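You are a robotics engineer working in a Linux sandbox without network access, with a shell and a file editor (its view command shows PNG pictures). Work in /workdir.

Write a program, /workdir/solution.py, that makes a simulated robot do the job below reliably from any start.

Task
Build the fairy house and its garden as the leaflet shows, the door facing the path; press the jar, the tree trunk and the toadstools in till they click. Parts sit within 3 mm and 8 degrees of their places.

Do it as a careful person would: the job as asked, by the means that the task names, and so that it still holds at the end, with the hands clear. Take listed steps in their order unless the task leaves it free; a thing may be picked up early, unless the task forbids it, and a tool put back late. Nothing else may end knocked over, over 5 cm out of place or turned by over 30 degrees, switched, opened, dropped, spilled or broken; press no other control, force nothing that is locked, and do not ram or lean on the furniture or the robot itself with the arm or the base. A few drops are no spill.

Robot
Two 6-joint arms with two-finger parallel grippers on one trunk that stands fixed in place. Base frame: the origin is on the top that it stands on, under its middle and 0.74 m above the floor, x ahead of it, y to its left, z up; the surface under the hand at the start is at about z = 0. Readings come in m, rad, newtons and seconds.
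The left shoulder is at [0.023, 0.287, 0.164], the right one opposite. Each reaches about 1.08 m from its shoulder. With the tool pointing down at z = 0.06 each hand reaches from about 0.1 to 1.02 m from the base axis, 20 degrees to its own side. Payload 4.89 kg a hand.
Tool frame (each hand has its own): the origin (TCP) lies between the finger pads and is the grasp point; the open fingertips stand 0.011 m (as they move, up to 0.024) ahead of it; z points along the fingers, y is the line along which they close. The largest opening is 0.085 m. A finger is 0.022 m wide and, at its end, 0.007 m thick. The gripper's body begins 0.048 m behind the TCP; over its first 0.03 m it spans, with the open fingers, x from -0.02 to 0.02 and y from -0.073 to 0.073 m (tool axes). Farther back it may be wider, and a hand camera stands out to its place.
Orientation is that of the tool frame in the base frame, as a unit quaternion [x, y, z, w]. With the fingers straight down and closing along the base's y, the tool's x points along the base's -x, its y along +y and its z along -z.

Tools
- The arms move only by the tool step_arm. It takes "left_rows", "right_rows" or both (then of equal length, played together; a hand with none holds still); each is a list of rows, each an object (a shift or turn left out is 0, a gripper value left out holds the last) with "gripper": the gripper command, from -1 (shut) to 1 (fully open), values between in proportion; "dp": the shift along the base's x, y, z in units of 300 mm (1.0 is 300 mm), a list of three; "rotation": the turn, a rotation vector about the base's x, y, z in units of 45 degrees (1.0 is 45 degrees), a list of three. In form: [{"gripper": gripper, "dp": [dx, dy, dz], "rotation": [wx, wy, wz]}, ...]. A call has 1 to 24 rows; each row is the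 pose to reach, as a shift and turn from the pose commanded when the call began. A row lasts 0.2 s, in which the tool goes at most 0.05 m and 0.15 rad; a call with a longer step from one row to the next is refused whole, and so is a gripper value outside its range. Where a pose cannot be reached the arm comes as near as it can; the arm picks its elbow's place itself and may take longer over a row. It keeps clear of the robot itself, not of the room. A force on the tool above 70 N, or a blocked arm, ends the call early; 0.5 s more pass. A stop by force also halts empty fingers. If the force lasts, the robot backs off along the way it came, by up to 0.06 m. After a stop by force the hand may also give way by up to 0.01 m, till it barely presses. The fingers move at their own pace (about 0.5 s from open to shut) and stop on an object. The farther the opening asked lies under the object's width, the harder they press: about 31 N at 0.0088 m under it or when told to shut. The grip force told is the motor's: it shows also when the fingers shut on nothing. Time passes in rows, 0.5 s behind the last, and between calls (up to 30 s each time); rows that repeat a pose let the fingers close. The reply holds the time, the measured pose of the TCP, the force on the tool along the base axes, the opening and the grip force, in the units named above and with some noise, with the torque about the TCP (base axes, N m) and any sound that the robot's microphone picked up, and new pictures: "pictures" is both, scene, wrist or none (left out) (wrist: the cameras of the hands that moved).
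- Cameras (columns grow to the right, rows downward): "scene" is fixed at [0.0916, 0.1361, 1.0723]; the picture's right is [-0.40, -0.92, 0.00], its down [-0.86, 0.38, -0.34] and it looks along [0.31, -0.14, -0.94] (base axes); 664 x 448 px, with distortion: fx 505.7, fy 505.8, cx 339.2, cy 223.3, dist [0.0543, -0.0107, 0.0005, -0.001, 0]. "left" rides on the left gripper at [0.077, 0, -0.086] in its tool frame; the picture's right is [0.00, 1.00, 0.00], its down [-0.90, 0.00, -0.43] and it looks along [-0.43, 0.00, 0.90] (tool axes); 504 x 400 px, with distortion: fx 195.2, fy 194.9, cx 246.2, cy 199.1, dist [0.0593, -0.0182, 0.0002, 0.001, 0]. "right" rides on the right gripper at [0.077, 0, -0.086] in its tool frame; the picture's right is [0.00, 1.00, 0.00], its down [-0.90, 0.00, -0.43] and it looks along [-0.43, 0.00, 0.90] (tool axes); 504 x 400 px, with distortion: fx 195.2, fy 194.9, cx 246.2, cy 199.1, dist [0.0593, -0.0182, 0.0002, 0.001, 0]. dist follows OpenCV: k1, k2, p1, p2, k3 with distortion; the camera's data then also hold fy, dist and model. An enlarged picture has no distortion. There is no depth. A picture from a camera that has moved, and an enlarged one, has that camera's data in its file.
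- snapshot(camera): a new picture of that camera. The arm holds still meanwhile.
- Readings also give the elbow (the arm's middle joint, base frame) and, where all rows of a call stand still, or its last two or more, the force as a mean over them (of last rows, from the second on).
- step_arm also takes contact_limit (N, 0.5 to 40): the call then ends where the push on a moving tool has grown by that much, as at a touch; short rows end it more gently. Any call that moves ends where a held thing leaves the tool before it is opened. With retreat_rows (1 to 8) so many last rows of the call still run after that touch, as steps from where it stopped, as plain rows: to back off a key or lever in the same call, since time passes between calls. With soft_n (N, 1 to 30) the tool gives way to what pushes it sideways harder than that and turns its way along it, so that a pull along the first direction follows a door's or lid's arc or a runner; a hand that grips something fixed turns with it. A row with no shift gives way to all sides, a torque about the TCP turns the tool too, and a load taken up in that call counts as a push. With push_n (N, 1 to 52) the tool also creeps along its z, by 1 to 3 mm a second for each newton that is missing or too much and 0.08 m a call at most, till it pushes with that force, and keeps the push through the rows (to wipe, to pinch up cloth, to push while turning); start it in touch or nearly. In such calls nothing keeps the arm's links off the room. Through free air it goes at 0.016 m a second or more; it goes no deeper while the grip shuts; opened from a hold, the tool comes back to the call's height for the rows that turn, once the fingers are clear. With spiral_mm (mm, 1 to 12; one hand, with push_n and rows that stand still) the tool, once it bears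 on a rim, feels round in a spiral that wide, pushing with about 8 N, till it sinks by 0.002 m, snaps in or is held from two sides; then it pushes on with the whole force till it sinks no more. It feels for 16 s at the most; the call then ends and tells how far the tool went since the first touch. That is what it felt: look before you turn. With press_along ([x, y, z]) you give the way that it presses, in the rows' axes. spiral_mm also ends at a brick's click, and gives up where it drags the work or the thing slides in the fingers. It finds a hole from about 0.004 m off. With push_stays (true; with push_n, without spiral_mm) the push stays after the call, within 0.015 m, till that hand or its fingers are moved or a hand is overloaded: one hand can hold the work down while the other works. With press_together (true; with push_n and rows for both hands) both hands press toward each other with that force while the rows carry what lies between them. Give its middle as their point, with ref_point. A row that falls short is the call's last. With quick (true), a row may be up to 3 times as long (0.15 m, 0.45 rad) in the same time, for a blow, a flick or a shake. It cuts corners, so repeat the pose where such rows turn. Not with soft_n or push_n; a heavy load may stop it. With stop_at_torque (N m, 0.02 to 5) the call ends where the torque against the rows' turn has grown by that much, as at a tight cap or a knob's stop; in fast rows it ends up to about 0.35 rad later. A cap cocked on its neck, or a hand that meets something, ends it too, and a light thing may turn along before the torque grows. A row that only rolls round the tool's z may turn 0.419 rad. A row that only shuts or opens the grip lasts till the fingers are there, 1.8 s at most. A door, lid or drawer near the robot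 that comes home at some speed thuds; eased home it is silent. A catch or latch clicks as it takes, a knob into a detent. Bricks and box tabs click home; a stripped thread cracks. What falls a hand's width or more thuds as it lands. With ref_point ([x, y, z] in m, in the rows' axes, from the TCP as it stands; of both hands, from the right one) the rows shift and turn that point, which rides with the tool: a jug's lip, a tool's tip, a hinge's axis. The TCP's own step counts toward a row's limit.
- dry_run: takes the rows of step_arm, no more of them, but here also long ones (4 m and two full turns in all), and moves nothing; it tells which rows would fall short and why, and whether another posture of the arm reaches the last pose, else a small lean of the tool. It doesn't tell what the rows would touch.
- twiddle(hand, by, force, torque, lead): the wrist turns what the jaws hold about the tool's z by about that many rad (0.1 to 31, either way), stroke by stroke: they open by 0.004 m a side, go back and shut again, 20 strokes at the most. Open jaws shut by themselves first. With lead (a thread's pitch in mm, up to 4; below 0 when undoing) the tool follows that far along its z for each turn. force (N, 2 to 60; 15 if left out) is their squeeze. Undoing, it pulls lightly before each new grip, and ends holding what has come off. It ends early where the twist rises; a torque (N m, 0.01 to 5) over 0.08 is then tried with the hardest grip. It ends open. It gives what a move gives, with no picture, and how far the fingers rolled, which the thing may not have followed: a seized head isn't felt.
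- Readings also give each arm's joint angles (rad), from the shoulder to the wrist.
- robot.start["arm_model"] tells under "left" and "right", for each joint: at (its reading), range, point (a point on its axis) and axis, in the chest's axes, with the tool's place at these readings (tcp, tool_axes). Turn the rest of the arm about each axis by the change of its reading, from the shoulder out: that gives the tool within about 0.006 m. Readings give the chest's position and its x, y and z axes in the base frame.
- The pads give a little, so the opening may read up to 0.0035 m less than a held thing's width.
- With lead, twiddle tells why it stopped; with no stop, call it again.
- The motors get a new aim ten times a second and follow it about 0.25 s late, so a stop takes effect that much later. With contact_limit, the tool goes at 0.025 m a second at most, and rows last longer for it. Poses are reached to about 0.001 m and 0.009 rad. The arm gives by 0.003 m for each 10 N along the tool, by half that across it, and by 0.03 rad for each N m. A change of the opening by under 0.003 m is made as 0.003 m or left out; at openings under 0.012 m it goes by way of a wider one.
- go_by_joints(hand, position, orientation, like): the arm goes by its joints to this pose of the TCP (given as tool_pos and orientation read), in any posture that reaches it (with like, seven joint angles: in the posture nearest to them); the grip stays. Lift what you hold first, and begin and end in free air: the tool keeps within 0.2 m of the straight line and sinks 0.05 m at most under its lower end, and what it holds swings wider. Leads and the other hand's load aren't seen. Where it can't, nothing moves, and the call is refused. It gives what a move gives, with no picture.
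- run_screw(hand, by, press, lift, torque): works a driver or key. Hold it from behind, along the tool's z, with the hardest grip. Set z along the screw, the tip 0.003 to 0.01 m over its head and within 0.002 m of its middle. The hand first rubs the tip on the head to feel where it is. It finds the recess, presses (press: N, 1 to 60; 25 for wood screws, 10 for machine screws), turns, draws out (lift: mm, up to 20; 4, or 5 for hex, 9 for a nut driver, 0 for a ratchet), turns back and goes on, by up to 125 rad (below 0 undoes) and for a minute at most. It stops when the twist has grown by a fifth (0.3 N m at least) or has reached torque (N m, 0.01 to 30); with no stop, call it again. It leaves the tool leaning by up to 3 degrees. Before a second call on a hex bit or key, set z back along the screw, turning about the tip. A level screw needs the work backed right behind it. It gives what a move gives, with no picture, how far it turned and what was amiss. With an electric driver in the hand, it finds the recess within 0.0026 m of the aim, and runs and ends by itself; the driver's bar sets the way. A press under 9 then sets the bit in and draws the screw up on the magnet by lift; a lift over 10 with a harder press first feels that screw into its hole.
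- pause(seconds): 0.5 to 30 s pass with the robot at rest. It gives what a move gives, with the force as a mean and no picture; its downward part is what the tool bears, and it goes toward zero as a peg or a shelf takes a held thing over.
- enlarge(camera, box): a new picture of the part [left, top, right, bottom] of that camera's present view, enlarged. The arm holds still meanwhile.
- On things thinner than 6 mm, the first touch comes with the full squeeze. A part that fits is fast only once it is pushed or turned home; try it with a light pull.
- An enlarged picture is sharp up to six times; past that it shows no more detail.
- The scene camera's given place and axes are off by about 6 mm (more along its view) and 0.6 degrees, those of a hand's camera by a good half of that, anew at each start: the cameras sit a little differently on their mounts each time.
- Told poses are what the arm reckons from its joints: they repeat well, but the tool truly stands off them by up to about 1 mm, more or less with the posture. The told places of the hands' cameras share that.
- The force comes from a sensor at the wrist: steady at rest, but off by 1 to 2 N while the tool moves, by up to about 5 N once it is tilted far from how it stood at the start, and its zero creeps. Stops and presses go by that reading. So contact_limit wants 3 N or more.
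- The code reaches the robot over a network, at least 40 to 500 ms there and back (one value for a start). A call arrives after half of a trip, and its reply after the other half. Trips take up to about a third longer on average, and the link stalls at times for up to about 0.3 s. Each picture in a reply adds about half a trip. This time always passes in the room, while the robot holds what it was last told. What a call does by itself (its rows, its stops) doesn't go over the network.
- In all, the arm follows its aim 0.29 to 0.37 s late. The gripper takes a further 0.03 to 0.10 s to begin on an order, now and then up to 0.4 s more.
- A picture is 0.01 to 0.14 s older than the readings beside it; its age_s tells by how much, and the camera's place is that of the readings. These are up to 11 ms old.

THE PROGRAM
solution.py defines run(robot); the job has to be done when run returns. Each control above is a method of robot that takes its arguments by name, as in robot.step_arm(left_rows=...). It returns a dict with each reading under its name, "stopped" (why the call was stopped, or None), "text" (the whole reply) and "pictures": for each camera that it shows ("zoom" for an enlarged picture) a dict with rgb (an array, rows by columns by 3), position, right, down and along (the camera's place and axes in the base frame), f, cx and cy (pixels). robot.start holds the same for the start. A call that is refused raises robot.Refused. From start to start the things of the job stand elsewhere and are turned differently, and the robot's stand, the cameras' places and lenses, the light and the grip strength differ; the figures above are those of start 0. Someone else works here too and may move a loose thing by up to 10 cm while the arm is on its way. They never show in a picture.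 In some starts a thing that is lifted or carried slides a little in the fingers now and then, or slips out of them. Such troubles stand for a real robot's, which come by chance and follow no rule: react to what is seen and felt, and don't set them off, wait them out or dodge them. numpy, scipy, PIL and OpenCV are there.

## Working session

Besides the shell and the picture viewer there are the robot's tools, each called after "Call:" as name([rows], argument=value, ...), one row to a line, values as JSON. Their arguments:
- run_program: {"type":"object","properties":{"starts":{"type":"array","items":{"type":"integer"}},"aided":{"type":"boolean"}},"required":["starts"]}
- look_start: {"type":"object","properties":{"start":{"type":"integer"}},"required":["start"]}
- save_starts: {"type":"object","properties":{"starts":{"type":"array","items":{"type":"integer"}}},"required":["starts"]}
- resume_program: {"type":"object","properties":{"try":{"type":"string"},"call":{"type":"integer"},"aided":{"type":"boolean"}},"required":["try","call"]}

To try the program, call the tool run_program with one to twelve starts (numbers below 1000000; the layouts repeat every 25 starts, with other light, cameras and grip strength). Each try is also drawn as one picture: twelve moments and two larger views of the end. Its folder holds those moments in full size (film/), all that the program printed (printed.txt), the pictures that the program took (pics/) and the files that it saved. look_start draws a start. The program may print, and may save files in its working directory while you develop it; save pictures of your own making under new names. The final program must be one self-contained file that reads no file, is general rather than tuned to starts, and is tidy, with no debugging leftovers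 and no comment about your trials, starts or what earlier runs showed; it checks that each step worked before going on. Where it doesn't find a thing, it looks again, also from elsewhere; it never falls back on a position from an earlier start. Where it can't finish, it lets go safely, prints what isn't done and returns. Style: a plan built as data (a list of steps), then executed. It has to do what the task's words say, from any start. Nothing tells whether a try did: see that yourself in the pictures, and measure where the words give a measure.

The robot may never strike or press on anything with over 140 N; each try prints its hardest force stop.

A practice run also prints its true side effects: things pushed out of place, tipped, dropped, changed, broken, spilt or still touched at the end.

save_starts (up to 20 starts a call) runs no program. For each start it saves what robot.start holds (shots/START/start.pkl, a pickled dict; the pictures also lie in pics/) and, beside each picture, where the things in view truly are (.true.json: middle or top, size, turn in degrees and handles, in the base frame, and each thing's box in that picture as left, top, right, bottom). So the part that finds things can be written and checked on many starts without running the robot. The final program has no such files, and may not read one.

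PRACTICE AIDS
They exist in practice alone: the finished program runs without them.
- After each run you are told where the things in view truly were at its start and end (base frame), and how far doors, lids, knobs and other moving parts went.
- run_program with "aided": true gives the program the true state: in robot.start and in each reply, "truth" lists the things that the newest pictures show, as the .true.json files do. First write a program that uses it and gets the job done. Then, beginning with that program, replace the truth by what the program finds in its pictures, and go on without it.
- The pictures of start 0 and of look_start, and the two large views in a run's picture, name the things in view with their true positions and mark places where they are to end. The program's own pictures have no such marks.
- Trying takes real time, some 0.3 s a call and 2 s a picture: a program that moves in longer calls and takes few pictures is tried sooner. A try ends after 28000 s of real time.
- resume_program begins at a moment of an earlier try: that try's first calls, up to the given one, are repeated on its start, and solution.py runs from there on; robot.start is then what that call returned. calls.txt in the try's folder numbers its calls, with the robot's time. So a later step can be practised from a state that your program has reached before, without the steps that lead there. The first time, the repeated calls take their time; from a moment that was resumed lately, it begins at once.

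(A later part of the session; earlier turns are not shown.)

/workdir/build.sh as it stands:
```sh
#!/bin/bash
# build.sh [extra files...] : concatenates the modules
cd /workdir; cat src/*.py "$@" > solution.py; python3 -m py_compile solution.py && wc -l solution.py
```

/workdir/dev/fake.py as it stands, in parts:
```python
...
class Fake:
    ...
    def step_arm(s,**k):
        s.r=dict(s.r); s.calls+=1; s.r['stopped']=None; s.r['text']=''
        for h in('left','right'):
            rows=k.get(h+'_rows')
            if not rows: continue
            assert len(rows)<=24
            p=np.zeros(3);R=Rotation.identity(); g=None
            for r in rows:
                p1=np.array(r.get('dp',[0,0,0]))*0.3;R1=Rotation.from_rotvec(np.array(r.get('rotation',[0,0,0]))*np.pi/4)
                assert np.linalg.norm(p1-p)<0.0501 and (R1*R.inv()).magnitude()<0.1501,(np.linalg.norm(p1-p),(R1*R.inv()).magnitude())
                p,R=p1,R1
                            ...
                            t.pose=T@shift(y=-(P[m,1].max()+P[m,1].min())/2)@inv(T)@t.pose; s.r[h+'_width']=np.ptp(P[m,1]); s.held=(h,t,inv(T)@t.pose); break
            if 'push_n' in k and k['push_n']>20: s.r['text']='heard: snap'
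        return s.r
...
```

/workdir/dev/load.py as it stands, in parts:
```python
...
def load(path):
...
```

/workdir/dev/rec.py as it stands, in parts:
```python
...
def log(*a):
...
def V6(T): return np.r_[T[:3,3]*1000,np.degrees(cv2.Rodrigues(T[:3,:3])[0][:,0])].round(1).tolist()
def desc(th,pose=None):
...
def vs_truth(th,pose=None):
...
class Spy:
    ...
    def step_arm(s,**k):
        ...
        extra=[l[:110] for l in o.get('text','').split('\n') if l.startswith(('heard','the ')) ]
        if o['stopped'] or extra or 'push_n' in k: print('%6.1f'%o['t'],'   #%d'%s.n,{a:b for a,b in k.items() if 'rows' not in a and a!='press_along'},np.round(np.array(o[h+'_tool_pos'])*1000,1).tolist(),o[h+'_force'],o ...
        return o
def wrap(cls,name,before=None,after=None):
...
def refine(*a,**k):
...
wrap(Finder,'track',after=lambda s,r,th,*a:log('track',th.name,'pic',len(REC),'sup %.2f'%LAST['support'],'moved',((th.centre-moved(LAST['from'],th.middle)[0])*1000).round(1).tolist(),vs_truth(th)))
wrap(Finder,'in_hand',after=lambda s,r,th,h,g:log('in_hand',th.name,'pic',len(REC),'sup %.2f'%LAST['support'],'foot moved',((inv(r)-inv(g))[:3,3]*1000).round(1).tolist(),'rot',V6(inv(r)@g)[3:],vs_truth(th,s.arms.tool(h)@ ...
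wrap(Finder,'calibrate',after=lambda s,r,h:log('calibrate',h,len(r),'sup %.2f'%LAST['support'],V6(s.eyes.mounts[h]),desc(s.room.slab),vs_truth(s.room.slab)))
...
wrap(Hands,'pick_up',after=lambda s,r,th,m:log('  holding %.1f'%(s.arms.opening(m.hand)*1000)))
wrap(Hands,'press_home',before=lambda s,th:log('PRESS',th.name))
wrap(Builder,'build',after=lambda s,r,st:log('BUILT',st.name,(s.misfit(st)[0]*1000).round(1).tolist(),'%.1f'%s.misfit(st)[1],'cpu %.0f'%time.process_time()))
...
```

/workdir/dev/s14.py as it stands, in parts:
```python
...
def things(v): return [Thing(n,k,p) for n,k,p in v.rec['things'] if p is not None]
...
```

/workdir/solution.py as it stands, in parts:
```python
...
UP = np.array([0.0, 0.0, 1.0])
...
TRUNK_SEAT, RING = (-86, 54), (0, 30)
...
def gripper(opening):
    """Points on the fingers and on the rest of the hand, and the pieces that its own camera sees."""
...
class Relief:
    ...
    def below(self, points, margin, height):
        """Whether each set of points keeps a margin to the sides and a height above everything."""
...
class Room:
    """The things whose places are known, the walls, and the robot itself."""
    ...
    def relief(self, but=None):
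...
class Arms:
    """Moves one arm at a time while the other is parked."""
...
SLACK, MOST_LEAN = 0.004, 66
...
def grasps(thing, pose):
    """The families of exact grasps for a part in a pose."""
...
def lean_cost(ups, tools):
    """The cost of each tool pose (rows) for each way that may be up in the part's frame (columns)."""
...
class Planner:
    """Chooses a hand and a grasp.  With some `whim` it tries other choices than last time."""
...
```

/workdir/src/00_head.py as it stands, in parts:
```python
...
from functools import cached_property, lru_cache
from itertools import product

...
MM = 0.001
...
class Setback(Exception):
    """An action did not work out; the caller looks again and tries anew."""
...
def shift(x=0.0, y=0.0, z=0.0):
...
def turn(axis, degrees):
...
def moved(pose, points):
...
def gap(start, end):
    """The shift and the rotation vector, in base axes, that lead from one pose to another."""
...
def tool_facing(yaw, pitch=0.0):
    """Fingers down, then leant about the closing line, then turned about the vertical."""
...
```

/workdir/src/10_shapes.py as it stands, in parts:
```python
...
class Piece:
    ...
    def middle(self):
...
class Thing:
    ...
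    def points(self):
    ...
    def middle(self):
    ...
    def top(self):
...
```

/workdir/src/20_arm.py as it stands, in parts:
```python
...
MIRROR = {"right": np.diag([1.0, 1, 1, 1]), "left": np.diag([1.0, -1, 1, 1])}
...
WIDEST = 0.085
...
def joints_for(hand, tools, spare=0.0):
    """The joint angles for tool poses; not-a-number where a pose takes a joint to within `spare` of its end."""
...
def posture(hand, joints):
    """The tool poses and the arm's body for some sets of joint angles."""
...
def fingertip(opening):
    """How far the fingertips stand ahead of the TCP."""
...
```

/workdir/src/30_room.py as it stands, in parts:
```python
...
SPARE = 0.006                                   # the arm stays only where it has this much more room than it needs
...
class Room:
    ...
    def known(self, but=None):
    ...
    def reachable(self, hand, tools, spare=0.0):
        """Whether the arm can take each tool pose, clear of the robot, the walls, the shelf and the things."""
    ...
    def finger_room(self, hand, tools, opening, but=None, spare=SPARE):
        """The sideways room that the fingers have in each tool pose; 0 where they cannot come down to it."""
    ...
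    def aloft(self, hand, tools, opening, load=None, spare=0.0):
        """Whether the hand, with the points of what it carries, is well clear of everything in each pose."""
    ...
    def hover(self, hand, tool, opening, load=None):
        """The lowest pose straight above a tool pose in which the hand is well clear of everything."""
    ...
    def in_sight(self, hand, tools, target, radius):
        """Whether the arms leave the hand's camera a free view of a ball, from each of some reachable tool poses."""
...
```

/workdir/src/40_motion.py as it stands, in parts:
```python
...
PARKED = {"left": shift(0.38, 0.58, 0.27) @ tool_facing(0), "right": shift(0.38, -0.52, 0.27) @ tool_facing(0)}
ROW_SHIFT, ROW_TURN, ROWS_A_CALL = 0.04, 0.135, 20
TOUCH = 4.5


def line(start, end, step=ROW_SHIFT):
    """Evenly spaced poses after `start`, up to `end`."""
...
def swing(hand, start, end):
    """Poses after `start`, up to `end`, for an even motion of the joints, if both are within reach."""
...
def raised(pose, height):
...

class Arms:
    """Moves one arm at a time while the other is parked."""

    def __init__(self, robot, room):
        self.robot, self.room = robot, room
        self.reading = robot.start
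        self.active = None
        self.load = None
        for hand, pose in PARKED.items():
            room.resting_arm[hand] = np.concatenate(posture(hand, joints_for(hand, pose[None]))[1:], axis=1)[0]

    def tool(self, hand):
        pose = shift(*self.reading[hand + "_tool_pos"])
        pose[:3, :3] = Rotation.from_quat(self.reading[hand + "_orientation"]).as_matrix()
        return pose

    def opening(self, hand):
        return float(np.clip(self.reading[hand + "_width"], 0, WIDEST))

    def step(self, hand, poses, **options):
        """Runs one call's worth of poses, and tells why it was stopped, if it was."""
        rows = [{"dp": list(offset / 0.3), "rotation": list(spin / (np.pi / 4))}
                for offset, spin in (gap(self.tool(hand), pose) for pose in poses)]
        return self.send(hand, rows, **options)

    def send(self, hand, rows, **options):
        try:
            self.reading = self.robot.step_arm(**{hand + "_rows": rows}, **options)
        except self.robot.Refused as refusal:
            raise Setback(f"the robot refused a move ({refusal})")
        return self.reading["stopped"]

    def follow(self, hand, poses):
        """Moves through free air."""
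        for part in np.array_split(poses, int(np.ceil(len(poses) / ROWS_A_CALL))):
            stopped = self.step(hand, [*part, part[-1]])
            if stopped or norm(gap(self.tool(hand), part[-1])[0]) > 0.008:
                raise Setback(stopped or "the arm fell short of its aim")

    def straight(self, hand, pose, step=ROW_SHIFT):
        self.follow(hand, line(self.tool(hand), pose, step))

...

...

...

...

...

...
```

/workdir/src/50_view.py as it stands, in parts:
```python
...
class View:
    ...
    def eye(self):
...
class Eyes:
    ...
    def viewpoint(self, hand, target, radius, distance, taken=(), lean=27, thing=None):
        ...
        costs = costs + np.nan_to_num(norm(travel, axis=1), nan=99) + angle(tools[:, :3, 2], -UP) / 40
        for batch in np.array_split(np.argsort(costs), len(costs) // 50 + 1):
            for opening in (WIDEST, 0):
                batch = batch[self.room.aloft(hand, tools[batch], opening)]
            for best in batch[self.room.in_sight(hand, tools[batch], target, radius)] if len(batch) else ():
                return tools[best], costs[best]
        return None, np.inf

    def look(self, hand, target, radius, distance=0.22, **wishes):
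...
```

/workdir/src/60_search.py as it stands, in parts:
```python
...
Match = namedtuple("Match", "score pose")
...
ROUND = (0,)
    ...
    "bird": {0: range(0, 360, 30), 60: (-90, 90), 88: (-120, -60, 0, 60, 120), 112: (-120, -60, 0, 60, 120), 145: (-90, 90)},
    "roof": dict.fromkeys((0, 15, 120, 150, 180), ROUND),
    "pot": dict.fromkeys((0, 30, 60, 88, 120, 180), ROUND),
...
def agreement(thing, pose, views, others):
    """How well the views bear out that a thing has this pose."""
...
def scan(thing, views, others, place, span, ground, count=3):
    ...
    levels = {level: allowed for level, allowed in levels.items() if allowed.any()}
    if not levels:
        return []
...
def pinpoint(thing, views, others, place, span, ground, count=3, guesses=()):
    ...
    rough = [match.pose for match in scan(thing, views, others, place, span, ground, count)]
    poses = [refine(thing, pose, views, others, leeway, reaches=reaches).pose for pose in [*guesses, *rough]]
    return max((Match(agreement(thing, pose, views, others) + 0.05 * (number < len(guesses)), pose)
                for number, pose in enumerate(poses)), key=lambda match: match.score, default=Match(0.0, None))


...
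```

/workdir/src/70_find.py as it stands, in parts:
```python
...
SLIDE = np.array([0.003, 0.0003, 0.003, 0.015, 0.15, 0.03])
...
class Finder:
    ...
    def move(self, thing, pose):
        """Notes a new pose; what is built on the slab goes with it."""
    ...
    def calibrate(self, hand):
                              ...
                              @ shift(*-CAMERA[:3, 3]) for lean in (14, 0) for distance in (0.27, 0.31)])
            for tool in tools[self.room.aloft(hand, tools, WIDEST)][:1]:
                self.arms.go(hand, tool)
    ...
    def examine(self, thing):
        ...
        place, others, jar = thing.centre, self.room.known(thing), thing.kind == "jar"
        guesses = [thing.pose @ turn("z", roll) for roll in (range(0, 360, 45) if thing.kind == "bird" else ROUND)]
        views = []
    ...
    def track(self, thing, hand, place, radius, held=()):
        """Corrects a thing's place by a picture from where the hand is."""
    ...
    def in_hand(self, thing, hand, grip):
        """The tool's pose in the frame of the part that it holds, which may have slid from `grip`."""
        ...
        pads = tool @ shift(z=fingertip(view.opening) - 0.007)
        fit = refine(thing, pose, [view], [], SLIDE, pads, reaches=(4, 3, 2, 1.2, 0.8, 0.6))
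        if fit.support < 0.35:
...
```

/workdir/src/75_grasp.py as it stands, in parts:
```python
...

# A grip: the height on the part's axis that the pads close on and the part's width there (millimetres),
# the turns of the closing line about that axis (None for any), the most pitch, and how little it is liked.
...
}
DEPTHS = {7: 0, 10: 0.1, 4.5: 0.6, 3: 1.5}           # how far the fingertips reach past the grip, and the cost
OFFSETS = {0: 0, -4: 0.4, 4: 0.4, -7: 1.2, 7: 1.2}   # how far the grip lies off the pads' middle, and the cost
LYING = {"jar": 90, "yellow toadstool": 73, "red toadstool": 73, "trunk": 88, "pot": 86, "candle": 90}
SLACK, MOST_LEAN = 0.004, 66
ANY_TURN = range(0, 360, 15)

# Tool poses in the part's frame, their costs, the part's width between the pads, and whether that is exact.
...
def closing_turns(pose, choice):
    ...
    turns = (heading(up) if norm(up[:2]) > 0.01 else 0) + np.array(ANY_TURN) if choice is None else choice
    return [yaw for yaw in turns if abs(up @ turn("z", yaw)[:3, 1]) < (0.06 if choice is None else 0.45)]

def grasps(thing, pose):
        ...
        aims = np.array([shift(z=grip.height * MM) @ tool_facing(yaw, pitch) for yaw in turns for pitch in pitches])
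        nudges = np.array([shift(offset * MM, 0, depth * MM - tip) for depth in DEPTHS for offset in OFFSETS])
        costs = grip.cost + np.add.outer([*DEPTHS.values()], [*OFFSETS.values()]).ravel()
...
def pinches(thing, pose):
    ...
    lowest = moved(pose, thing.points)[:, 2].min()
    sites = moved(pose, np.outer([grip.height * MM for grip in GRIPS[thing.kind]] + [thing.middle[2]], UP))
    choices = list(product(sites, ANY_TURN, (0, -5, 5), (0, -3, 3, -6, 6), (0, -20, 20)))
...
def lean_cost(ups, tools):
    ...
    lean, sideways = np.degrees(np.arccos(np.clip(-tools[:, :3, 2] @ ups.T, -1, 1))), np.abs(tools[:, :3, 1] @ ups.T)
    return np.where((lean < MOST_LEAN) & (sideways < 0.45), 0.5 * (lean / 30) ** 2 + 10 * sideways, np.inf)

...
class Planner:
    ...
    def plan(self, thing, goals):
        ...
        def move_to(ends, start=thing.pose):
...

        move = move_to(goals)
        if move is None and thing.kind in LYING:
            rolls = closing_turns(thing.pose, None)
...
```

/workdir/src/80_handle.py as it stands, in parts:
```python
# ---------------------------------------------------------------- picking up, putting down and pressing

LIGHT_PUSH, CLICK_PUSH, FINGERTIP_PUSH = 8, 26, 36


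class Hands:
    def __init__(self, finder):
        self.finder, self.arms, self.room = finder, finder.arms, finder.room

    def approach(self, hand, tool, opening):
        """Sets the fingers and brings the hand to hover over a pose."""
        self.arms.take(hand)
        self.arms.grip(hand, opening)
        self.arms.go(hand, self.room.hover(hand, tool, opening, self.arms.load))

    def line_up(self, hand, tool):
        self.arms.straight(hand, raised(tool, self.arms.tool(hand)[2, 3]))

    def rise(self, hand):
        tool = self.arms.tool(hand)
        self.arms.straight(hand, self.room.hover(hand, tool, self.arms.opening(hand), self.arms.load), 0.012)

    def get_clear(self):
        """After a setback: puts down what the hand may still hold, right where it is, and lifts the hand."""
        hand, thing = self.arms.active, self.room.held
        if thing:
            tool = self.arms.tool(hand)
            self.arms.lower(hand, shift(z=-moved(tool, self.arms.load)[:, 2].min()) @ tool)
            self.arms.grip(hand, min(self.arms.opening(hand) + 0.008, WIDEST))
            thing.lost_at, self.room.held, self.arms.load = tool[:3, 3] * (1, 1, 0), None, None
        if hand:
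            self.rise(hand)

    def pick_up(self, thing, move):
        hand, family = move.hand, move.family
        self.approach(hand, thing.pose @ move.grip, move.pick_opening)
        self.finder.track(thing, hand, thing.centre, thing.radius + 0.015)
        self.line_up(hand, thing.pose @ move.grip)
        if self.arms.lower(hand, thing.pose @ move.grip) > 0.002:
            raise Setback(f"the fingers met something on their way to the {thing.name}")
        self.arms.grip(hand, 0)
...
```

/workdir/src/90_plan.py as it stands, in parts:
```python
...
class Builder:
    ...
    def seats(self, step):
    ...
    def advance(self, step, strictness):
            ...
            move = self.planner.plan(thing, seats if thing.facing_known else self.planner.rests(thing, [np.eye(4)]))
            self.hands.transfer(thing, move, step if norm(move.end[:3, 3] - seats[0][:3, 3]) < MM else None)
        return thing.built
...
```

```bash
cd /workdir && python3 - <<'EOF'
p='src/40_motion.py'
s=open(p).read()
a=s.index('class Arms:')
s=s[:a].replace('TOUCH = 4.5\n','TOUCH = 4.5                 # newtons\nGIVE = 0.0003               # how far the arm gives under a push along the tool, per newton\n')+'''class Arms:
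    """Moves one arm at a time while the other is parked."""

    def __init__(self, robot, room):
        self.robot, self.room = robot, room
        self.reading = robot.start
        self.active = None
        self.load = None                # points of the part in the active hand, in the tool's frame
        self.idle_force = np.zeros(3)
        self.clicks = 0
        for hand, pose in PARKED.items():
            room.resting_arm[hand] = np.hstack(posture(hand, joints_for(hand, pose[None]))[1])[0]

    def tool(self, hand):
        pose = shift(*self.reading[hand + "_tool_pos"])
        pose[:3, :3] = Rotation.from_quat(self.reading[hand + "_orientation"]).as_matrix()
        return pose

    def opening(self, hand):
        return float(np.clip(self.reading[hand + "_width"], 0, WIDEST))

    def above(self, hand, pose):
        return self.tool(hand)[2, 3] - pose[2, 3]

    def send(self, hand, rows, **options):
        """Runs one call, and tells why it was stopped, if it was."""
        try:
            self.reading = self.robot.step_arm(**{hand + "_rows": rows}, **options)
        except self.robot.Refused as refusal:
            raise Setback(f"the robot refused a move ({refusal})") from refusal
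        self.clicks += any(said.startswith("heard") and ("snap" in said or "click" in said)
                           for said in self.reading["text"].splitlines())
        return self.reading["stopped"]

    def run(self, hand, poses, **options):
        """Goes through some poses, and tells why the arm stopped on the way, if it did."""
        for part in np.array_split(poses, int(np.ceil(len(poses) / ROWS_A_CALL))):
            rows = [{"dp": list(offset / 0.3), "rotation": list(spin / (np.pi / 4))}
                    for offset, spin in (gap(self.tool(hand), pose) for pose in part)]
            if stopped := self.send(hand, rows + rows[-1:], **options):
                return stopped
            if norm(gap(self.tool(hand), part[-1])[0]) > 0.008:
                raise Setback("the arm fell short of its aim")
        return None

    def follow(self, hand, poses):
        """Moves through free air."""
        if stopped := self.run(hand, poses):
            raise Setback(stopped)

    def straight(self, hand, pose, step=ROW_SHIFT):
        self.follow(hand, line(self.tool(hand), pose, step))

    def lower(self, hand, pose):
        """Goes down to a pose until something is touched, slowly at the end; gives the height still to go."""
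        self.idle_force = np.array(self.reading[hand + "_force"])
        near = shift(z=min(0.014, self.above(hand, pose))) @ pose
        self.run(hand, np.r_[line(self.tool(hand), near, 0.005), line(near, pose, 0.002)], contact_limit=TOUCH)
        return self.above(hand, pose)

    def press(self, hand, force, travel):
        """Presses straight down, step by step, up to a force or a travel; after a click only lightly."""
        start, aim, clicks = self.tool(hand)[:3, 3], np.zeros(3), self.clicks
        for _ in range(20):
            felt, gone = self.reading[hand + "_force"] - self.idle_force, self.tool(hand)[:3, 3] - start
            lacking = (force if self.clicks == clicks else min(force, 2 * TOUCH)) - felt[2]
            if lacking < 0 or -gone[2] > travel:
                break
            step = np.r_[np.clip((GIVE * felt[:2] - gone[:2]) / 2, -MM, MM), -min(GIVE * lacking + MM, 0.0025)]
            aim = aim + step
            if self.send(hand, [{"dp": list(step / 0.3)}]):
                return
        self.send(hand, [{"dp": list((self.tool(hand)[:3, 3] - start - aim) / 0.3)}])

    def feel_for_hole(self, hand):
        self.send(hand, [{}] * 5, push_n=2 * TOUCH, press_along=[0, 0, -1], spiral_mm=4)

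    def grip(self, hand, opening):
        if abs(opening - self.opening(hand)) > 0.002:
            self.send(hand, [{"gripper": float(np.clip(2 * opening / WIDEST - 1, -1, 1))}])

    def route(self, hand, start, end):
        """The lowest free way: straight up, across, straight down.  None if there is none."""
        for height in np.arange(min(start[2, 3], end[2, 3]), 0.46, 0.025):
            a, b = raised(start, height), raised(end, height)
            if not self.room.reachable(hand, np.r_[line(start, a), line(end, b)]).all():
                continue
            for across in (line(a, b), swing(hand, a, b)):
                finely = np.concatenate([[a]] + [line(p, q, 0.014) for p, q in zip([a, *across], across)])
                if self.room.aloft(hand, finely, self.opening(hand), self.load if hand == self.active else None).all():
                    legs = [(start, line(start, a)), (a, across), (b, line(b, end))]
                    return [poses for first, poses in legs if not np.allclose(first, poses[-1], atol=3e-4)]
        return None

    def way_to(self, hand, end):
        """A route from where the hand is, if need be by way of the middle of its reach."""
        if (legs := self.route(hand, self.tool(hand), end)) is not None:
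            return legs
        for x, height in product((0.38, 0.3), (0.26, 0.32)):
            between = MIRROR[hand] @ shift(x, -0.16, height) @ tool_facing(0) @ MIRROR[hand]
            halves = self.route(hand, self.tool(hand), between), self.route(hand, between, end)
            if None not in halves:
                return halves[0] + halves[1]
        return None

    def take(self, hand):
        if self.active not in (None, hand):
            self.park()
        self.active = hand

    def go(self, hand, end):
        self.take(hand)
        legs = self.way_to(hand, end)
        if legs is None:
            raise Setback("there is no free way for the arm")
        for poses in legs:
            self.follow(hand, poses)

    def park(self):
        if self.active:
            self.go(self.active, PARKED[self.active])
            self.active = None

    def clear_the_table(self):
        for hand, parked in PARKED.items():
            self.straight(hand, parked)


'''
open(p,'w').write(s)
def sub(path, old, new):
    s=open(path).read(); assert s.count(old)==1,(path,old,s.count(old)); open(path,'w').write(s.replace(old,new))
p='src/50_view.py'
sub(p,'''        for batch in np.array_split(np.argsort(costs), len(costs) // 50 + 1):
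            for opening in (WIDEST, 0):
                batch = batch[self.room.aloft(hand, tools[batch], opening)]
            for best in batch[self.room.in_sight(hand, tools[batch], target, radius)] if len(batch) else ():
                return tools[best], costs[best]
        return None, np.inf
''','''        for best in islice(self.usable(hand, tools, np.argsort(costs), target, radius), 8):
            if self.arms.way_to(hand, tools[best]) is not None:
                return tools[best], costs[best]
        return None, np.inf

    def usable(self, hand, tools, order, target, radius):
        """Goes through the numbers of the tool poses that are free and have the target in sight."""
        for batch in np.array_split(order, len(order) // 50 + 1):
            for opening in (WIDEST, 0):
                batch = batch[self.room.aloft(hand, tools[batch], opening, spare=SPARE)]
            if len(batch):
                yield from batch[self.room.in_sight(hand, tools[batch], target, radius)]
''')
sub('src/00_head.py','from itertools import product','from itertools import islice, product')
p='src/60_search.py'
sub(p,'''    poses = [refine(thing, pose, views, others, leeway, reaches=reaches).pose for pose in [*guesses, *rough]]
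    return max((Match(agreement(thing, pose, views, others) + 0.05 * (number < len(guesses)), pose)
                for number, pose in enumerate(poses)), key=lambda match: match.score, default=Match(0.0, None))
''','''    best, best_merit = Match(0.0, None), 0.0
    for number, pose in enumerate([*guesses, *rough]):
        fit = refine(thing, pose, views, others, leeway, reaches=reaches)
        score = agreement(thing, fit.pose, views, others)
        merit = score + 0.6 * fit.support + 0.05 * (number < len(guesses))
        if merit > best_merit:
            best, best_merit = Match(score, fit.pose), merit
    return best
''')
sub(p,'"roof": dict.fromkeys((0, 15, 120, 150, 180), ROUND),','"roof": dict.fromkeys((0, 15, 120), ROUND),')
p='src/70_find.py'
sub(p,'range(0, 360, 45) if thing.kind == "bird"','range(0, 360, 30) if thing.kind == "bird"')
sub(p,'for tool in tools[self.room.aloft(hand, tools, WIDEST)][:1]:','for tool in tools[self.room.aloft(hand, tools, WIDEST, spare=SPARE)][:1]:')
sub(p,'''        fit = refine(thing, pose, [view], [], SLIDE, pads,''','''        fit = refine(thing, pose, [view], self.room.known(), SLIDE, pads,''')

# ---- grasps
p='src/75_grasp.py'
s=open(p).read()
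a=s.index('# A grip:'); b=s.index('DEPTHS =')
s=s[:a]+'''# A grip: the height on the part's axis that the pads close on and the part's width there (millimetres), the turns
# of the closing line about that axis (None for any), the most pitch, how little it is liked, and its shift sideways.
Grip = namedtuple("Grip", "height width turns pitch cost aside", defaults=(None, 140, 0, 0))


def bird_grip(yaw):
    """A grip on the bird's body; at some turns the pads meet its beak and its tail."""
    across = Thing("bird", "bird").points @ turn("z", yaw)[:3, 1] / MM
    return Grip(18.3, np.ptp(across), (yaw,), cost=(np.ptp(across) - 16.3) / 2, aside=(across.min() + across.max()) / 2)


ANY_TURN = range(0, 360, 15)
GRIPS = {
    "candle": [Grip(13, 35.8)],
    "jar": [Grip(62, 58, pitch=60), Grip(46, 58, cost=0.2)],
    "yellow toadstool": [Grip(31, 26)],
    "red toadstool": [Grip(31, 26)],
    "trunk": [Grip(42, 14.3), Grip(28, 15.5, cost=0.5)],
    "crown": [Grip(19, 42.8)],
    "bird": [bird_grip(yaw) for yaw in ANY_TURN],
    "roof": [Grip(43, 21, pitch=15)],
    "pot": [Grip(26, 16)],
    "fence": [Grip(32, 6.3, (0, 180), pitch=30), Grip(27, 58, (90, 270), cost=1)],
    "arch": [Grip(62, 8.6, (0, 180), pitch=30), Grip(38, 42.6, (90, 270), cost=1)],
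}
'''+s[b:]
s=s.replace('SLACK, MOST_LEAN = 0.004, 66\nANY_TURN = range(0, 360, 15)\n','SLACK, MOST_LEAN, MOST_SLANT = 0.004, 66, 0.45\nSHORT_DROP = 0.004\n')
s=s.replace('(0.06 if choice is None else 0.45)','(0.06 if choice is None else MOST_SLANT)').replace('(sideways < 0.45)','(sideways < MOST_SLANT)')
s=s.replace('shift(offset * MM, 0, depth * MM - tip)','shift(offset * MM, grip.aside * MM, depth * MM - tip)')
s=s.replace('''[grip.height * MM for grip in GRIPS[thing.kind]] + [thing.middle[2]]''','''[*{grip.height * MM for grip in GRIPS[thing.kind]}, thing.middle[2]]''')
s=s.replace('''        move = move_to(goals)
        if move is None and''','''        move = move_to(goals) or move_to(shift(z=SHORT_DROP) @ goals)
        if move is None and''')
open(p,'w').write(s)

p='src/80_handle.py'
open(p,'w').write('''# ---------------------------------------------------------------- picking up, putting down and pressing

LIGHT_PUSH, FIRM_PUSH, CLICK_PUSH = 9, 17, 40       # newtons
DOWN, ON_THE_RIM = 0.003, 0.007                     # heights above its seat up to which a part is down, or in its hole
EMPTY = 0.003                                       # fingers that shut farther hold nothing


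def slid(thing, grip, other):
    """How far a part's points lie apart between two grips."""
    return norm(moved(inv(grip), thing.points) - moved(inv(other), thing.points), axis=1).max()


class Hands:
    """Handles one part at a time.  A grip is the tool's pose in the frame of the part."""

    def __init__(self, finder):
        self.finder, self.arms, self.room = finder, finder.arms, finder.room
        self.grip = None
        self.bias = None            # corrects a grip as the hand's camera sees it

    def approach(self, hand, tool, opening):
        """Sets the fingers and brings the hand to hover over a pose."""
        self.arms.take(hand)
        self.arms.grip(hand, opening)
        self.arms.go(hand, self.room.hover(hand, tool, opening))

    def line_up(self, hand, tool):
        self.arms.straight(hand, raised(tool, self.arms.tool(hand)[2, 3]))

    def rise(self, hand):
        tool = self.arms.tool(hand)
        self.arms.straight(hand, self.room.hover(hand, tool, self.arms.opening(hand), self.arms.load), 0.012)

    def hold(self, thing, grip):
        self.room.held, self.grip, thing.pose, thing.built = thing, grip, None, False
        self.arms.load = moved(inv(grip), thing.points[::max(1, len(thing.points) // 250)])

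    def let_go(self, hand, opening):
        thing, pose = self.room.held, self.arms.tool(hand) @ inv(self.grip)
        self.arms.grip(hand, opening)
        thing.pose, self.room.held, self.arms.load = pose, None, None
        self.rise(hand)

    def still_holds(self, hand):
        """Feels whether the part is still between the fingers, and notes it as lost if it is not."""
        self.arms.grip(hand, 0)
        if self.arms.opening(hand) < EMPTY:
            self.room.held.lost_at, self.room.held, self.arms.load = self.arms.tool(hand)[:3, 3] * (1, 1, 0), None, None
        return self.room.held is not None

    def get_clear(self):
        """After a setback: puts down what the hand may still hold, right where it is, and lifts the hand."""
        hand = self.arms.active
        if self.room.held and self.still_holds(hand):
            tool = self.arms.tool(hand)
            self.arms.lower(hand, shift(z=-moved(tool, self.arms.load)[:, 2].min()) @ tool)
            self.let_go(hand, self.arms.opening(hand) + 0.008)
        elif hand:
            self.rise(hand)

    def pick_up(self, thing, move):
        hand, family = move.hand, move.family
        self.approach(hand, thing.pose @ move.grip, move.pick_opening)
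        self.finder.track(thing, hand, thing.centre, thing.radius + 0.015)
        self.line_up(hand, thing.pose @ move.grip)
        if self.arms.lower(hand, thing.pose @ move.grip) > 0.002:
            raise Setback(f"the fingers met something on their way to the {thing.name}")
        self.arms.grip(hand, 0)
        width = self.arms.opening(hand)
        if not (family.width - 0.005 < width < family.width + 0.0025 if family.exact else width > EMPTY):
            self.arms.grip(hand, move.pick_opening)
            raise Setback(f"the fingers closed to {width / MM:.0f} mm on the {thing.name}, which is not as planned")
        self.hold(thing, inv(thing.pose) @ self.arms.tool(hand))
        self.bias = np.eye(4) if family.exact else None
        if family.exact:
            with suppress(Setback):
                seen = self.finder.in_hand(thing, hand, self.grip)
                self.hold(thing, seen if slid(thing, seen, self.grip) > 0.0045 else self.grip)
                self.bias = self.grip @ inv(seen)

    def transfer(self, thing, move, step):
        """Carries out a move.  `step` is the step of the plan, if the move ends in the part's seat."""
        hand, start = move.hand, thing.pose
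        self.pick_up(thing, move)
        try:
            self.rise(hand)
            self.seat(thing, move, step) if step else self.set_down(thing, move, move.end)
        except Setback:
            if self.still_holds(hand):
                self.bias = None
                self.set_down(thing, move, start)
                self.let_go(hand, move.pick_opening)
            raise
        self.let_go(hand, move.put_opening)

    def bring(self, thing, move, end):
        """Hovers with a part over a pose, and looks whether it has slid in the fingers."""
        for _ in range(3):
            self.arms.go(move.hand, self.room.hover(move.hand, end @ self.grip, move.put_opening, self.arms.load))
            if self.arms.opening(move.hand) < EMPTY:
                raise Setback(f"the {thing.name} has slipped out of the fingers")
            seen = self.grip if self.bias is None else self.bias @ self.finder.in_hand(thing, move.hand, self.grip)
            slide = slid(thing, seen, self.grip)
            self.hold(thing, seen if slide > 0.0012 else self.grip)
            if slide < 0.003:
                break

    def set_down(self, thing, move, end):
        self.bring(thing, move, end)
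        self.line_up(move.hand, end @ self.grip)
        self.arms.lower(move.hand, shift(z=-0.001) @ end @ self.grip)

    def seat(self, thing, move, step):
        """Takes the part in the hand to its seat and puts it in."""
        hand, slab, host = move.hand, self.room.slab, self.room.things[step.host]
        on_slab = inv(slab.pose) @ move.end
        for _ in range(3):
            self.bring(thing, move, slab.pose @ on_slab)
            held = [replace(thing, pose=self.arms.tool(hand) @ inv(self.grip))]
            radius = 0.09 if host is slab else host.radius + 0.015
            self.finder.track(host, hand, (slab.pose @ on_slab)[:3, 3], radius, held)
            end = slab.pose @ on_slab
            end[:2, 3] = end[:2, 3] if host is slab else host.top[:2]
            target = end @ self.grip
            if not self.room.finger_room(hand, shift(z=0.003) @ target[None], move.family.width, spare=0)[0]:
                raise Setback(f"the {thing.name} has slid too far for its seat")
            self.line_up(hand, target)
            if self.insert(thing, hand, target, step.clicks):
                return
            self.rise(hand)
        raise Setback(f"the {thing.name} does not go into its seat")

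    def insert(self, thing, hand, target, clicks):
        """Lowers a part into its hole, feeling for it if need be, and tells whether it went in."""
        arms, clicks_before = self.arms, self.arms.clicks

        def short():
            return arms.above(hand, target) if arms.clicks == clicks_before else 0.0

        if arms.lower(hand, shift(z=-0.001) @ target) > DOWN:
            arms.press(hand, LIGHT_PUSH, short())
        if short() > ON_THE_RIM:
            arms.feel_for_hole(hand)
        if short() > (ON_THE_RIM if clicks else DOWN):
            arms.press(hand, FIRM_PUSH, short())
        if clicks and arms.clicks == clicks_before and short() < ON_THE_RIM:
            arms.press(hand, CLICK_PUSH, short() + 0.003)
        thing.clicked = clicks and arms.clicks > clicks_before
        return short() < ON_THE_RIM

    def press_home(self, thing):
        """Presses on top of a part with the shut fingertips."""
        tools = np.array([shift(*thing.top) @ tool_facing(yaw, pitch) @ shift(z=-fingertip(0))
                          for pitch in (0, -15, 15) for yaw in sorted(range(-180, 180, 15), key=abs)])
        for hand in sorted(PARKED, key=lambda hand: hand != self.arms.active):
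            for tool in tools[self.room.finger_room(hand, shift(z=-0.008) @ tools, 0, thing) > 0][:1]:
                self.approach(hand, tool, 0)
                if self.arms.lower(hand, shift(z=-0.002) @ tool) > ON_THE_RIM:
                    raise Setback(f"the fingers met something on their way to the {thing.name}")
                self.arms.press(hand, CLICK_PUSH, 0.012)
                thing.clicked = True
                return self.rise(hand)
        raise Setback(f"the fingers cannot press on the {thing.name}")


''')
p='src/90_plan.py'
sub(p,'''            self.hands.transfer(thing, move, step if norm(move.end[:3, 3] - seats[0][:3, 3]) < MM else None)''',
'''            into_seat = norm(move.end[:3, 3] - seats[0][:3, 3]) < SHORT_DROP + MM
            self.hands.transfer(thing, move, step if into_seat else None)''')
EOF
grep -n "in_hand" src/*.py
```

```text
src/70_find.py:179:    def in_hand(self, thing, hand, grip):
src/80_handle.py:77:                seen = self.finder.in_hand(thing, hand, self.grip)
src/80_handle.py:102:            seen = self.grip if self.bias is None else self.bias @ self.finder.in_hand(thing, move.hand, self.grip)
```

```bash
cd /workdir && python3 - <<'EOF'
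def sub(path, old, new):
    s=open(path).read(); assert s.count(old)==1,(path,old,s.count(old)); open(path,'w').write(s.replace(old,new))
sub('src/75_grasp.py','move_to(shift(z=SHORT_DROP) @ goals)','move_to([shift(z=SHORT_DROP) @ goal for goal in goals])')
sub('dev/fake.py',"""            if 'push_n' in k and k['push_n']>20: s.r['text']='heard: snap'""",
"""            if 'contact_limit' in k and s.held and s.held[1].pose[2,2]>.99 and abs(s.held[1].pose[2,3]-{'jar':.022,'trunk':.011,'red toadstool':.011,'yellow toadstool':.011}.get(s.held[1].kind,9))<.003: s.r['text']='heard: snap'""")
p='dev/rec.py'
sub(p,"""        if o['stopped'] or extra or 'push_n' in k:""","""        if STATE['tag'].startswith('press '): PR.append('%.1f/%s%s'%(o[h+'_tool_pos'][2]*1000,','.join('%.0f'%x for x in np.array(o[h+'_force'])-STATE['b'].arms.idle_force),' SNAP' if extra else '')); XY.append(o[h+'_tool_pos'][:2])
        if o['stopped'] or extra and not STATE['tag'].startswith('press ') or 'push_n' in k:""")
sub(p,"""(o['stopped'] or '')[8:85],extra""","""(o['stopped'] or '').replace('the force on the tool changed by as much as was asked','touch')[7:100],extra""")
sub(p,"REC=[];","REC=[]; PR=[]; XY=[];")
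sub(p,"wrap(Hands,'press_home'","wrap(Arms,'press',before=lambda s,h,f,t:(PR.clear(),XY.clear(),XY.append(s.tool(h)[:2,3]),PR.append('%.1f'%(s.tool(h)[2,3]*1000))),after=lambda s,r,h,f,t:log('  press',f,'%.1f:'%(t*1000),' '.join(PR),'drift',((np.array(XY[-1])-XY[0])*1000).round(1).tolist()))\nwrap(Hands,'press_home'")
sub(p,"'foot moved',((inv(r)-inv(g))[:3,3]*1000).round(1).tolist(),'rot',V6(inv(r)@g)[3:],vs_truth(th,s.arms.tool(h)@inv(r))))",
 "'foot moved',((inv(r)-inv(g))[:3,3]*1000).round(1).tolist(),'rot',V6(inv(r)@g)[3:],'belief',vs_truth(th,s.arms.tool(h)@inv(g))))\nwrap(Hands,'bring',after=lambda s,r,th,m,e:log('  brought: slid %.1f'%(1000*slid(th,s.grip,m.grip)),vs_truth(th,s.arms.tool(m.hand)@inv(s.grip)) if s.bias is not None else ''))")
EOF
./build.sh dev/rec.py && cd dev && export OPENBLAS_NUM_THREADS=1 && (timeout 560 python3 fake.py 2 21 > f1.txt 2>&1 & timeout 560 python3 fake.py 13 0 > f2.txt 2>&1; wait; cat f1.txt f2.txt)
```

```text
1873 solution.py
Traceback (most recent call last):
  File "/workdir/solution.py", line 1871, in run
    try: _run(Spy(robot))
         ~~~~^^^^^^^^^^^^
  File "/workdir/solution.py", line 1781, in run
    builder.prepare()
    ~~~~~~~~~~~~~~~^^
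  File "/workdir/solution.py", line 1766, in prepare
    return self.finder.map_the_table()
           ~~~~~~~~~~~~~~~~~~~~~~~~~^^
  File "/workdir/solution.py", line 1832, in g
    try: r=f(self,*a,**k)
           ~^^^^^^^^^^^^^
  File "/workdir/solution.py", line 1269, in map_the_table
    self.search_everywhere(views)
    ~~~~~~~~~~~~~~~~~~~~~~^^^^^^^
  File "/workdir/solution.py", line 1832, in g
    try: r=f(self,*a,**k)
           ~^^^^^^^^^^^^^
  File "/workdir/solution.py", line 1290, in search_everywhere
    self.search(self.sweep(place, 0.15, 0.32, 3, taken), place, 0.2)
    ~~~~~~~~~~~^^^^^^^^^^^^^^^^^^^^^^^^^^^^^^^^^^^^^^^^^^^^^^^^^^^^^
  File "/workdir/solution.py", line 1832, in g
    try: r=f(self,*a,**k)
           ~^^^^^^^^^^^^^
  File "/workdir/solution.py", line 1277, in search
    match = pinpoint(wanted[0], best_views(views, hunch), self.room.known(), hunch, 0.027, self.room.ground(), 2)
  File "/workdir/solution.py", line 1844, in pinpoint
    m=_pin(*a,**k); LAST['score']=m.score
  File "/workdir/solution.py", line 1084, in pinpoint
    rough = [match.pose for match in scan(thing, views, others, place, span, ground, count)]
                                     ~~~~^^^^^^^^^^^^^^^^^^^^^^^^^^^^^^^^^^^^^^^^^^^^^^^^^^
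  File "/workdir/solution.py", line 1076, in scan
    matches.append(Match(scores[best], shift(*offsets[best]) @ pose))
                                       ~~~~~^^^^^^^^^^^^^^^^
TypeError: shift() takes from 0 to 3 positional arguments but 37 were given
== start 2 19
bird: the fingers cannot get at the bird; trying again
bird: the fingers cannot get at the bird; trying again
bird: the fingers cannot get at the bird; trying again
bird: the fingers cannot get at the bird; trying again
bird: the fingers cannot get at the bird; trying again
bird: the fingers cannot get at the bird; trying again
bird: the fingers cannot get at the bird; trying again
bird: the fingers cannot get at the bird; trying again
bird: the fingers cannot get at the bird; trying again
bird: the fingers cannot get at the bird; trying again
bird: the fingers cannot get at the bird; trying again
bird: the fingers cannot get at the bird; trying again
Stopped: the bird could not be put in its place. Not done: bird, roof, chimney pot, left side fence, left front fence, right front fence, right side fence, arch
175 pictures, t 731.6000000000001 cpu 165
calls 287
== start 21 18
21 pictures, t 85.49999999999999 cpu 250
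calls 28
== start 13 19
Stopped: the bird could not be put in its place. Not done: bird, roof, chimney pot, left side fence, left front fence, right front fence, right side fence, arch
125 pictures, t 743.7000000000004 cpu 155
calls 380
== start 0 19
The fairy house and its garden are built.
154 pictures, t 750.6999999999996 cpu 304
calls 343
```

```bash
cd /workdir && sed -i 's/    if not levels:/    if not (levels and views):/' src/60_search.py && grep -i "bird" dev/fk/13/log.txt | grep -v hunch | cut -c1-190 | head -24; echo; grep -i "bird" dev/fk/2/log.txt | grep -v hunch | cut -c1-190 | head -8; grep mapped dev/fk/2/log.txt | cut -c1-100
```

```text
  75.4 mapped bird [286.7, 485.0, 9.0] tilt 88 dir 133 yaw -141
 467.9 examine bird pic 91 0.95 [286.7, 485.0, 8.8] tilt 87 dir 133 yaw -142 True | err [0.0, -0.1, -0.2] true tilt 87 yaw -142
 467.9 PLAN bird #303 left cost 1.5 w 38 PINCH open 48/52 lean 20/20 to [240.0, 339.0, 26.4] tilt 87 dir 43 yaw 128
 474.5 track bird pic 92 sup 1.00 moved [0.0, 0.1, 0.0] | err [0.0, 0.0, -0.2] true tilt 87 yaw -142
 495.9 examine bird pic 94 0.77 [240.1, 336.9, 25.4] tilt 87 dir 43 yaw 128 True | err [0.1, -0.1, -0.2] true tilt 87 yaw 128
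 495.9 PLAN bird #321 left cost 1.3 w 38 PINCH open 48/52 lean 20/20 to [240.0, 339.0, 26.4] tilt 87 dir 43 yaw 128
 499.4 track bird pic 95 sup 0.75 moved [-0.0, 0.1, 0.0] | err [0.0, -0.0, -0.2] true tilt 87 yaw 128
 518.4 examine bird pic 97 0.77 [240.0, 336.4, 25.4] tilt 87 dir 43 yaw 128 True | err [0.1, -0.1, -0.2] true tilt 87 yaw 128
 518.4 PLAN bird #338 left cost 1.3 w 38 PINCH open 48/52 lean 20/20 to [240.0, 339.0, 26.4] tilt 87 dir 43 yaw 128
 521.9 track bird pic 98 sup 0.76 moved [-0.0, 0.0, 0.0] | err [0.0, -0.0, -0.2] true tilt 87 yaw 128
 540.9 examine bird pic 100 0.77 [240.1, 336.4, 25.4] tilt 87 dir 43 yaw 129 True | err [0.1, -0.1, -0.2] true tilt 87 yaw 128
 540.9 PLAN bird #355 left cost 1.3 w 38 PINCH open 48/52 lean 20/20 to [240.0, 339.0, 26.4] tilt 87 dir 43 yaw 129
 544.4 track bird pic 101 sup 0.76 moved [-0.0, 0.1, 0.0] | err [0.0, -0.0, -0.2] true tilt 87 yaw 128
 563.6 examine bird pic 103 0.77 [240.0, 336.4, 25.4] tilt 87 dir 43 yaw 129 True | err [0.1, -0.1, -0.2] true tilt 87 yaw 128
 563.6 PLAN bird #372 left cost 1.3 w 38 PINCH open 48/52 lean 20/20 to [240.0, 339.0, 26.4] tilt 87 dir 43 yaw 129
 567.1 track bird pic 104 sup 0.76 moved [-0.0, 0.0, 0.0] | err [0.0, -0.0, -0.2] true tilt 87 yaw 128
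 586.3 examine bird pic 106 0.77 [240.0, 336.4, 25.4] tilt 87 dir 43 yaw 129 True | err [0.1, -0.1, -0.2] true tilt 87 yaw 128
 586.3 PLAN bird #389 left cost 1.3 w 38 PINCH open 48/52 lean 20/20 to [240.0, 339.0, 26.4] tilt 87 dir 43 yaw 129
 589.8 track bird pic 107 sup 0.77 moved [-0.1, 0.0, 0.0] | err [0.0, -0.0, -0.2] true tilt 87 yaw 128
 609.0 examine bird pic 109 0.77 [240.1, 336.4, 25.4] tilt 87 dir 43 yaw 129 True | err [0.1, -0.1, -0.2] true tilt 87 yaw 128
 609.0 PLAN bird #406 left cost 1.3 w 38 PINCH open 48/52 lean 20/20 to [240.0, 339.0, 26.4] tilt 87 dir 43 yaw 129
 612.5 track bird pic 110 sup 0.76 moved [-0.1, 0.0, 0.0] | err [0.0, -0.0, -0.2] true tilt 87 yaw 128
 631.7 examine bird pic 112 0.77 [240.0, 336.4, 25.4] tilt 87 dir 43 yaw 129 True | err [0.1, -0.1, -0.2] true tilt 87 yaw 128
 631.7 PLAN bird #423 left cost 1.3 w 38 PINCH open 48/52 lean 20/20 to [240.0, 339.0, 26.4] tilt 87 dir 43 yaw 129

  73.6 mapped bird [185.9, 449.8, 8.4] tilt 105 dir 12 yaw 104
 380.2 examine bird pic 81 0.94 [185.7, 450.0, 8.2] tilt 108 dir 13 yaw 108 True | err [0.0, -0.0, -0.1] true tilt 108 yaw 108
 380.2   ! plan the fingers cannot get at the bird
 406.5 examine bird pic 89 0.95 [185.8, 450.1, 8.2] tilt 108 dir 13 yaw 108 True | err [0.1, 0.1, -0.1] true tilt 108 yaw 108
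 406.5   ! plan the fingers cannot get at the bird
 436.4 examine bird pic 97 0.95 [185.7, 450.1, 8.2] tilt 108 dir 13 yaw 108 True | err [-0.0, 0.1, -0.1] true tilt 108 yaw 108
 436.4   ! plan the fingers cannot get at the bird
 466.0 examine bird pic 105 0.94 [185.8, 450.1, 8.2] tilt 108 dir 13 yaw 108 True | err [0.1, 0.1, -0.1] true tilt 108 yaw 108
  73.6 mapped slab [345.7, 0.2, 16.0] tilt 0 dir 177 yaw -90
  73.6 mapped leaflet [578.2, 38.2, 132.5] tilt 0 dir 153 yaw -94
  73.6 mapped left board [315.7, 266.8, 9.0] tilt 0 dir 18 yaw 90
  73.6 mapped right board [315.1, -265.9, 9.0] tilt 0 dir 51 yaw 90
  73.6 mapped candle [266.6, 201.7, 37.4] tilt 0 dir 24 yaw 46
  73.6 mapped jar [457.9, 118.1, 41.7] tilt 180 dir 149 yaw -3
  73.6 mapped yellow toadstool [324.4, -404.9, 8.9] tilt 73 dir -6 yaw 84
  73.6 mapped front red toadstool [340.1, -202.8, 29.0] tilt 3 dir -42 yaw 0
  73.6 mapped back red toadstool [401.6, -144.4, 9.3] tilt 73 dir -6 yaw 84
  73.6 mapped tree trunk [330.6, 194.8, 41.7] tilt 0 dir 168 yaw 0
  73.6 mapped tree crown [265.7, 323.7, 38.0] tilt 2 dir 60 yaw -1
  73.6 mapped bird [185.9, 449.8, 8.4] tilt 105 dir 12 yaw 104
  73.6 mapped roof [377.8, 312.4, 42.8] tilt 0 dir -164 yaw -2
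  73.6 mapped chimney pot [221.2, 260.6, 22.1] tilt 0 dir 28 yaw 0
  73.6 mapped left side fence [280.3, -217.7, 30.1] tilt 0 dir -176 yaw 90
  73.6 mapped left front fence [280.6, -311.9, 28.6] tilt 0 dir -59 yaw 90
  73.6 mapped right front fence [226.0, -311.7, 28.9] tilt 0 dir -84 yaw 90
  73.6 mapped right side fence [225.5, -217.9, 28.5] tilt 0 dir 139 yaw 90
  73.6 mapped arch [400.1, -264.5, 41.4] tilt 0 dir -84 yaw 90
```

```bash
cd /workdir && ./build.sh dev/rec.py && cat > dev/s15.py <<'EOF'
import sys,pickle; sys.path.insert(0,'/workdir')
from solution import *
def state(path,i=-1):
    R=pickle.load(open(path,'rb'))['rec'][i]
    things=[Thing(n,k,p) for n,k,p in R['things']]; room=Room(things)
    class Rb: start={}
    arms=Arms(Rb,room); arms.active=R['hand']; return room,arms,Planner(arms)
if __name__=='__main__':
  for n in (2,13):
    room,arms,pl=state(f'fk/{n}/rec.pkl'); th=room.things['bird']; print(n,desc(th),th.pose[2,:3].round(2))
    seat=room.slab.pose@shift(*np.r_[TRUNK_SEAT,89]*MM)
    for fam in grasps(th,th.pose):
        ok=np.isfinite(lean_cost(th.pose[None,2,:3],fam.tools)+lean_cost(UP[None],fam.tools))[:,0]
        T=fam.tools[ok]
        if not len(T): print('none'); continue
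        f=gripper(round(fam.width+SLACK,3)); rel=room.relief(th)
        pf=rel.below(moved(th.pose@T,f.fingers),.002,.0012); pb=rel.below(moved(th.pose@T,f.body),.006,.005); sf=rel.below(moved(seat@T,f.fingers),.002,.0012); sf4=rel.below(moved(shift(z=.004)@seat@T,f.fingers),.002,.0012)
        print('w %.1f'%(fam.width*1000),len(T),'pick fingers',pf.sum(),'body',pb.sum(),'both',(pf&pb).sum(),'seat fingers',sf.sum(),'pick&seat',(pf&pb&sf).sum(),(pf&pb&sf4).sum(),[(h,int((room.finger_room(h,th.pose@T,fam.width+SLACK,th)>0).sum())) for h in PARKED])
EOF
cd dev && python3 s15.py
```

```text
1873 solution.py
2 [185.8, 450.1, 8.2] tilt 108 dir 13 yaw 108 [-0.23  0.92 -0.31]
w 16.3 60 pick fingers 0 body 0 both 0 seat fingers 7 pick&seat 0 0 [('left', 0), ('right', 0)]
w 16.3 60 pick fingers 4 body 5 both 1 seat fingers 7 pick&seat 0 0 [('left', 1), ('right', 0)]
w 17.1 60 pick fingers 0 body 0 both 0 seat fingers 7 pick&seat 0 0 [('left', 0), ('right', 0)]
w 16.3 60 pick fingers 0 body 30 both 0 seat fingers 7 pick&seat 0 0 [('left', 0), ('right', 0)]
w 16.3 60 pick fingers 4 body 54 both 4 seat fingers 7 pick&seat 0 0 [('left', 4), ('right', 0)]
w 17.1 60 pick fingers 0 body 22 both 0 seat fingers 7 pick&seat 0 0 [('left', 0), ('right', 0)]
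13 [240.0, 336.4, 25.4] tilt 87 dir 43 yaw 129 [-0.82  0.56  0.05]
w 17.1 100 pick fingers 0 body 42 both 0 seat fingers 14 pick&seat 0 0 [('left', 0), ('right', 0)]
w 19.4 120 pick fingers 0 body 39 both 0 seat fingers 21 pick&seat 0 0 [('left', 0), ('right', 0)]
w 22.8 120 pick fingers 1 body 31 both 1 seat fingers 24 pick&seat 0 0 [('left', 1), ('right', 0)]
w 24.5 120 pick fingers 0 body 18 both 0 seat fingers 29 pick&seat 0 0 [('left', 0), ('right', 0)]
w 17.1 100 pick fingers 0 body 48 both 0 seat fingers 14 pick&seat 0 0 [('left', 0), ('right', 0)]
w 19.4 120 pick fingers 0 body 91 both 0 seat fingers 21 pick&seat 0 0 [('left', 0), ('right', 0)]
w 22.8 120 pick fingers 1 body 102 both 1 seat fingers 24 pick&seat 0 0 [('left', 0), ('right', 0)]
w 24.5 120 pick fingers 0 body 65 both 0 seat fingers 29 pick&seat 0 0 [('left', 0), ('right', 0)]
```

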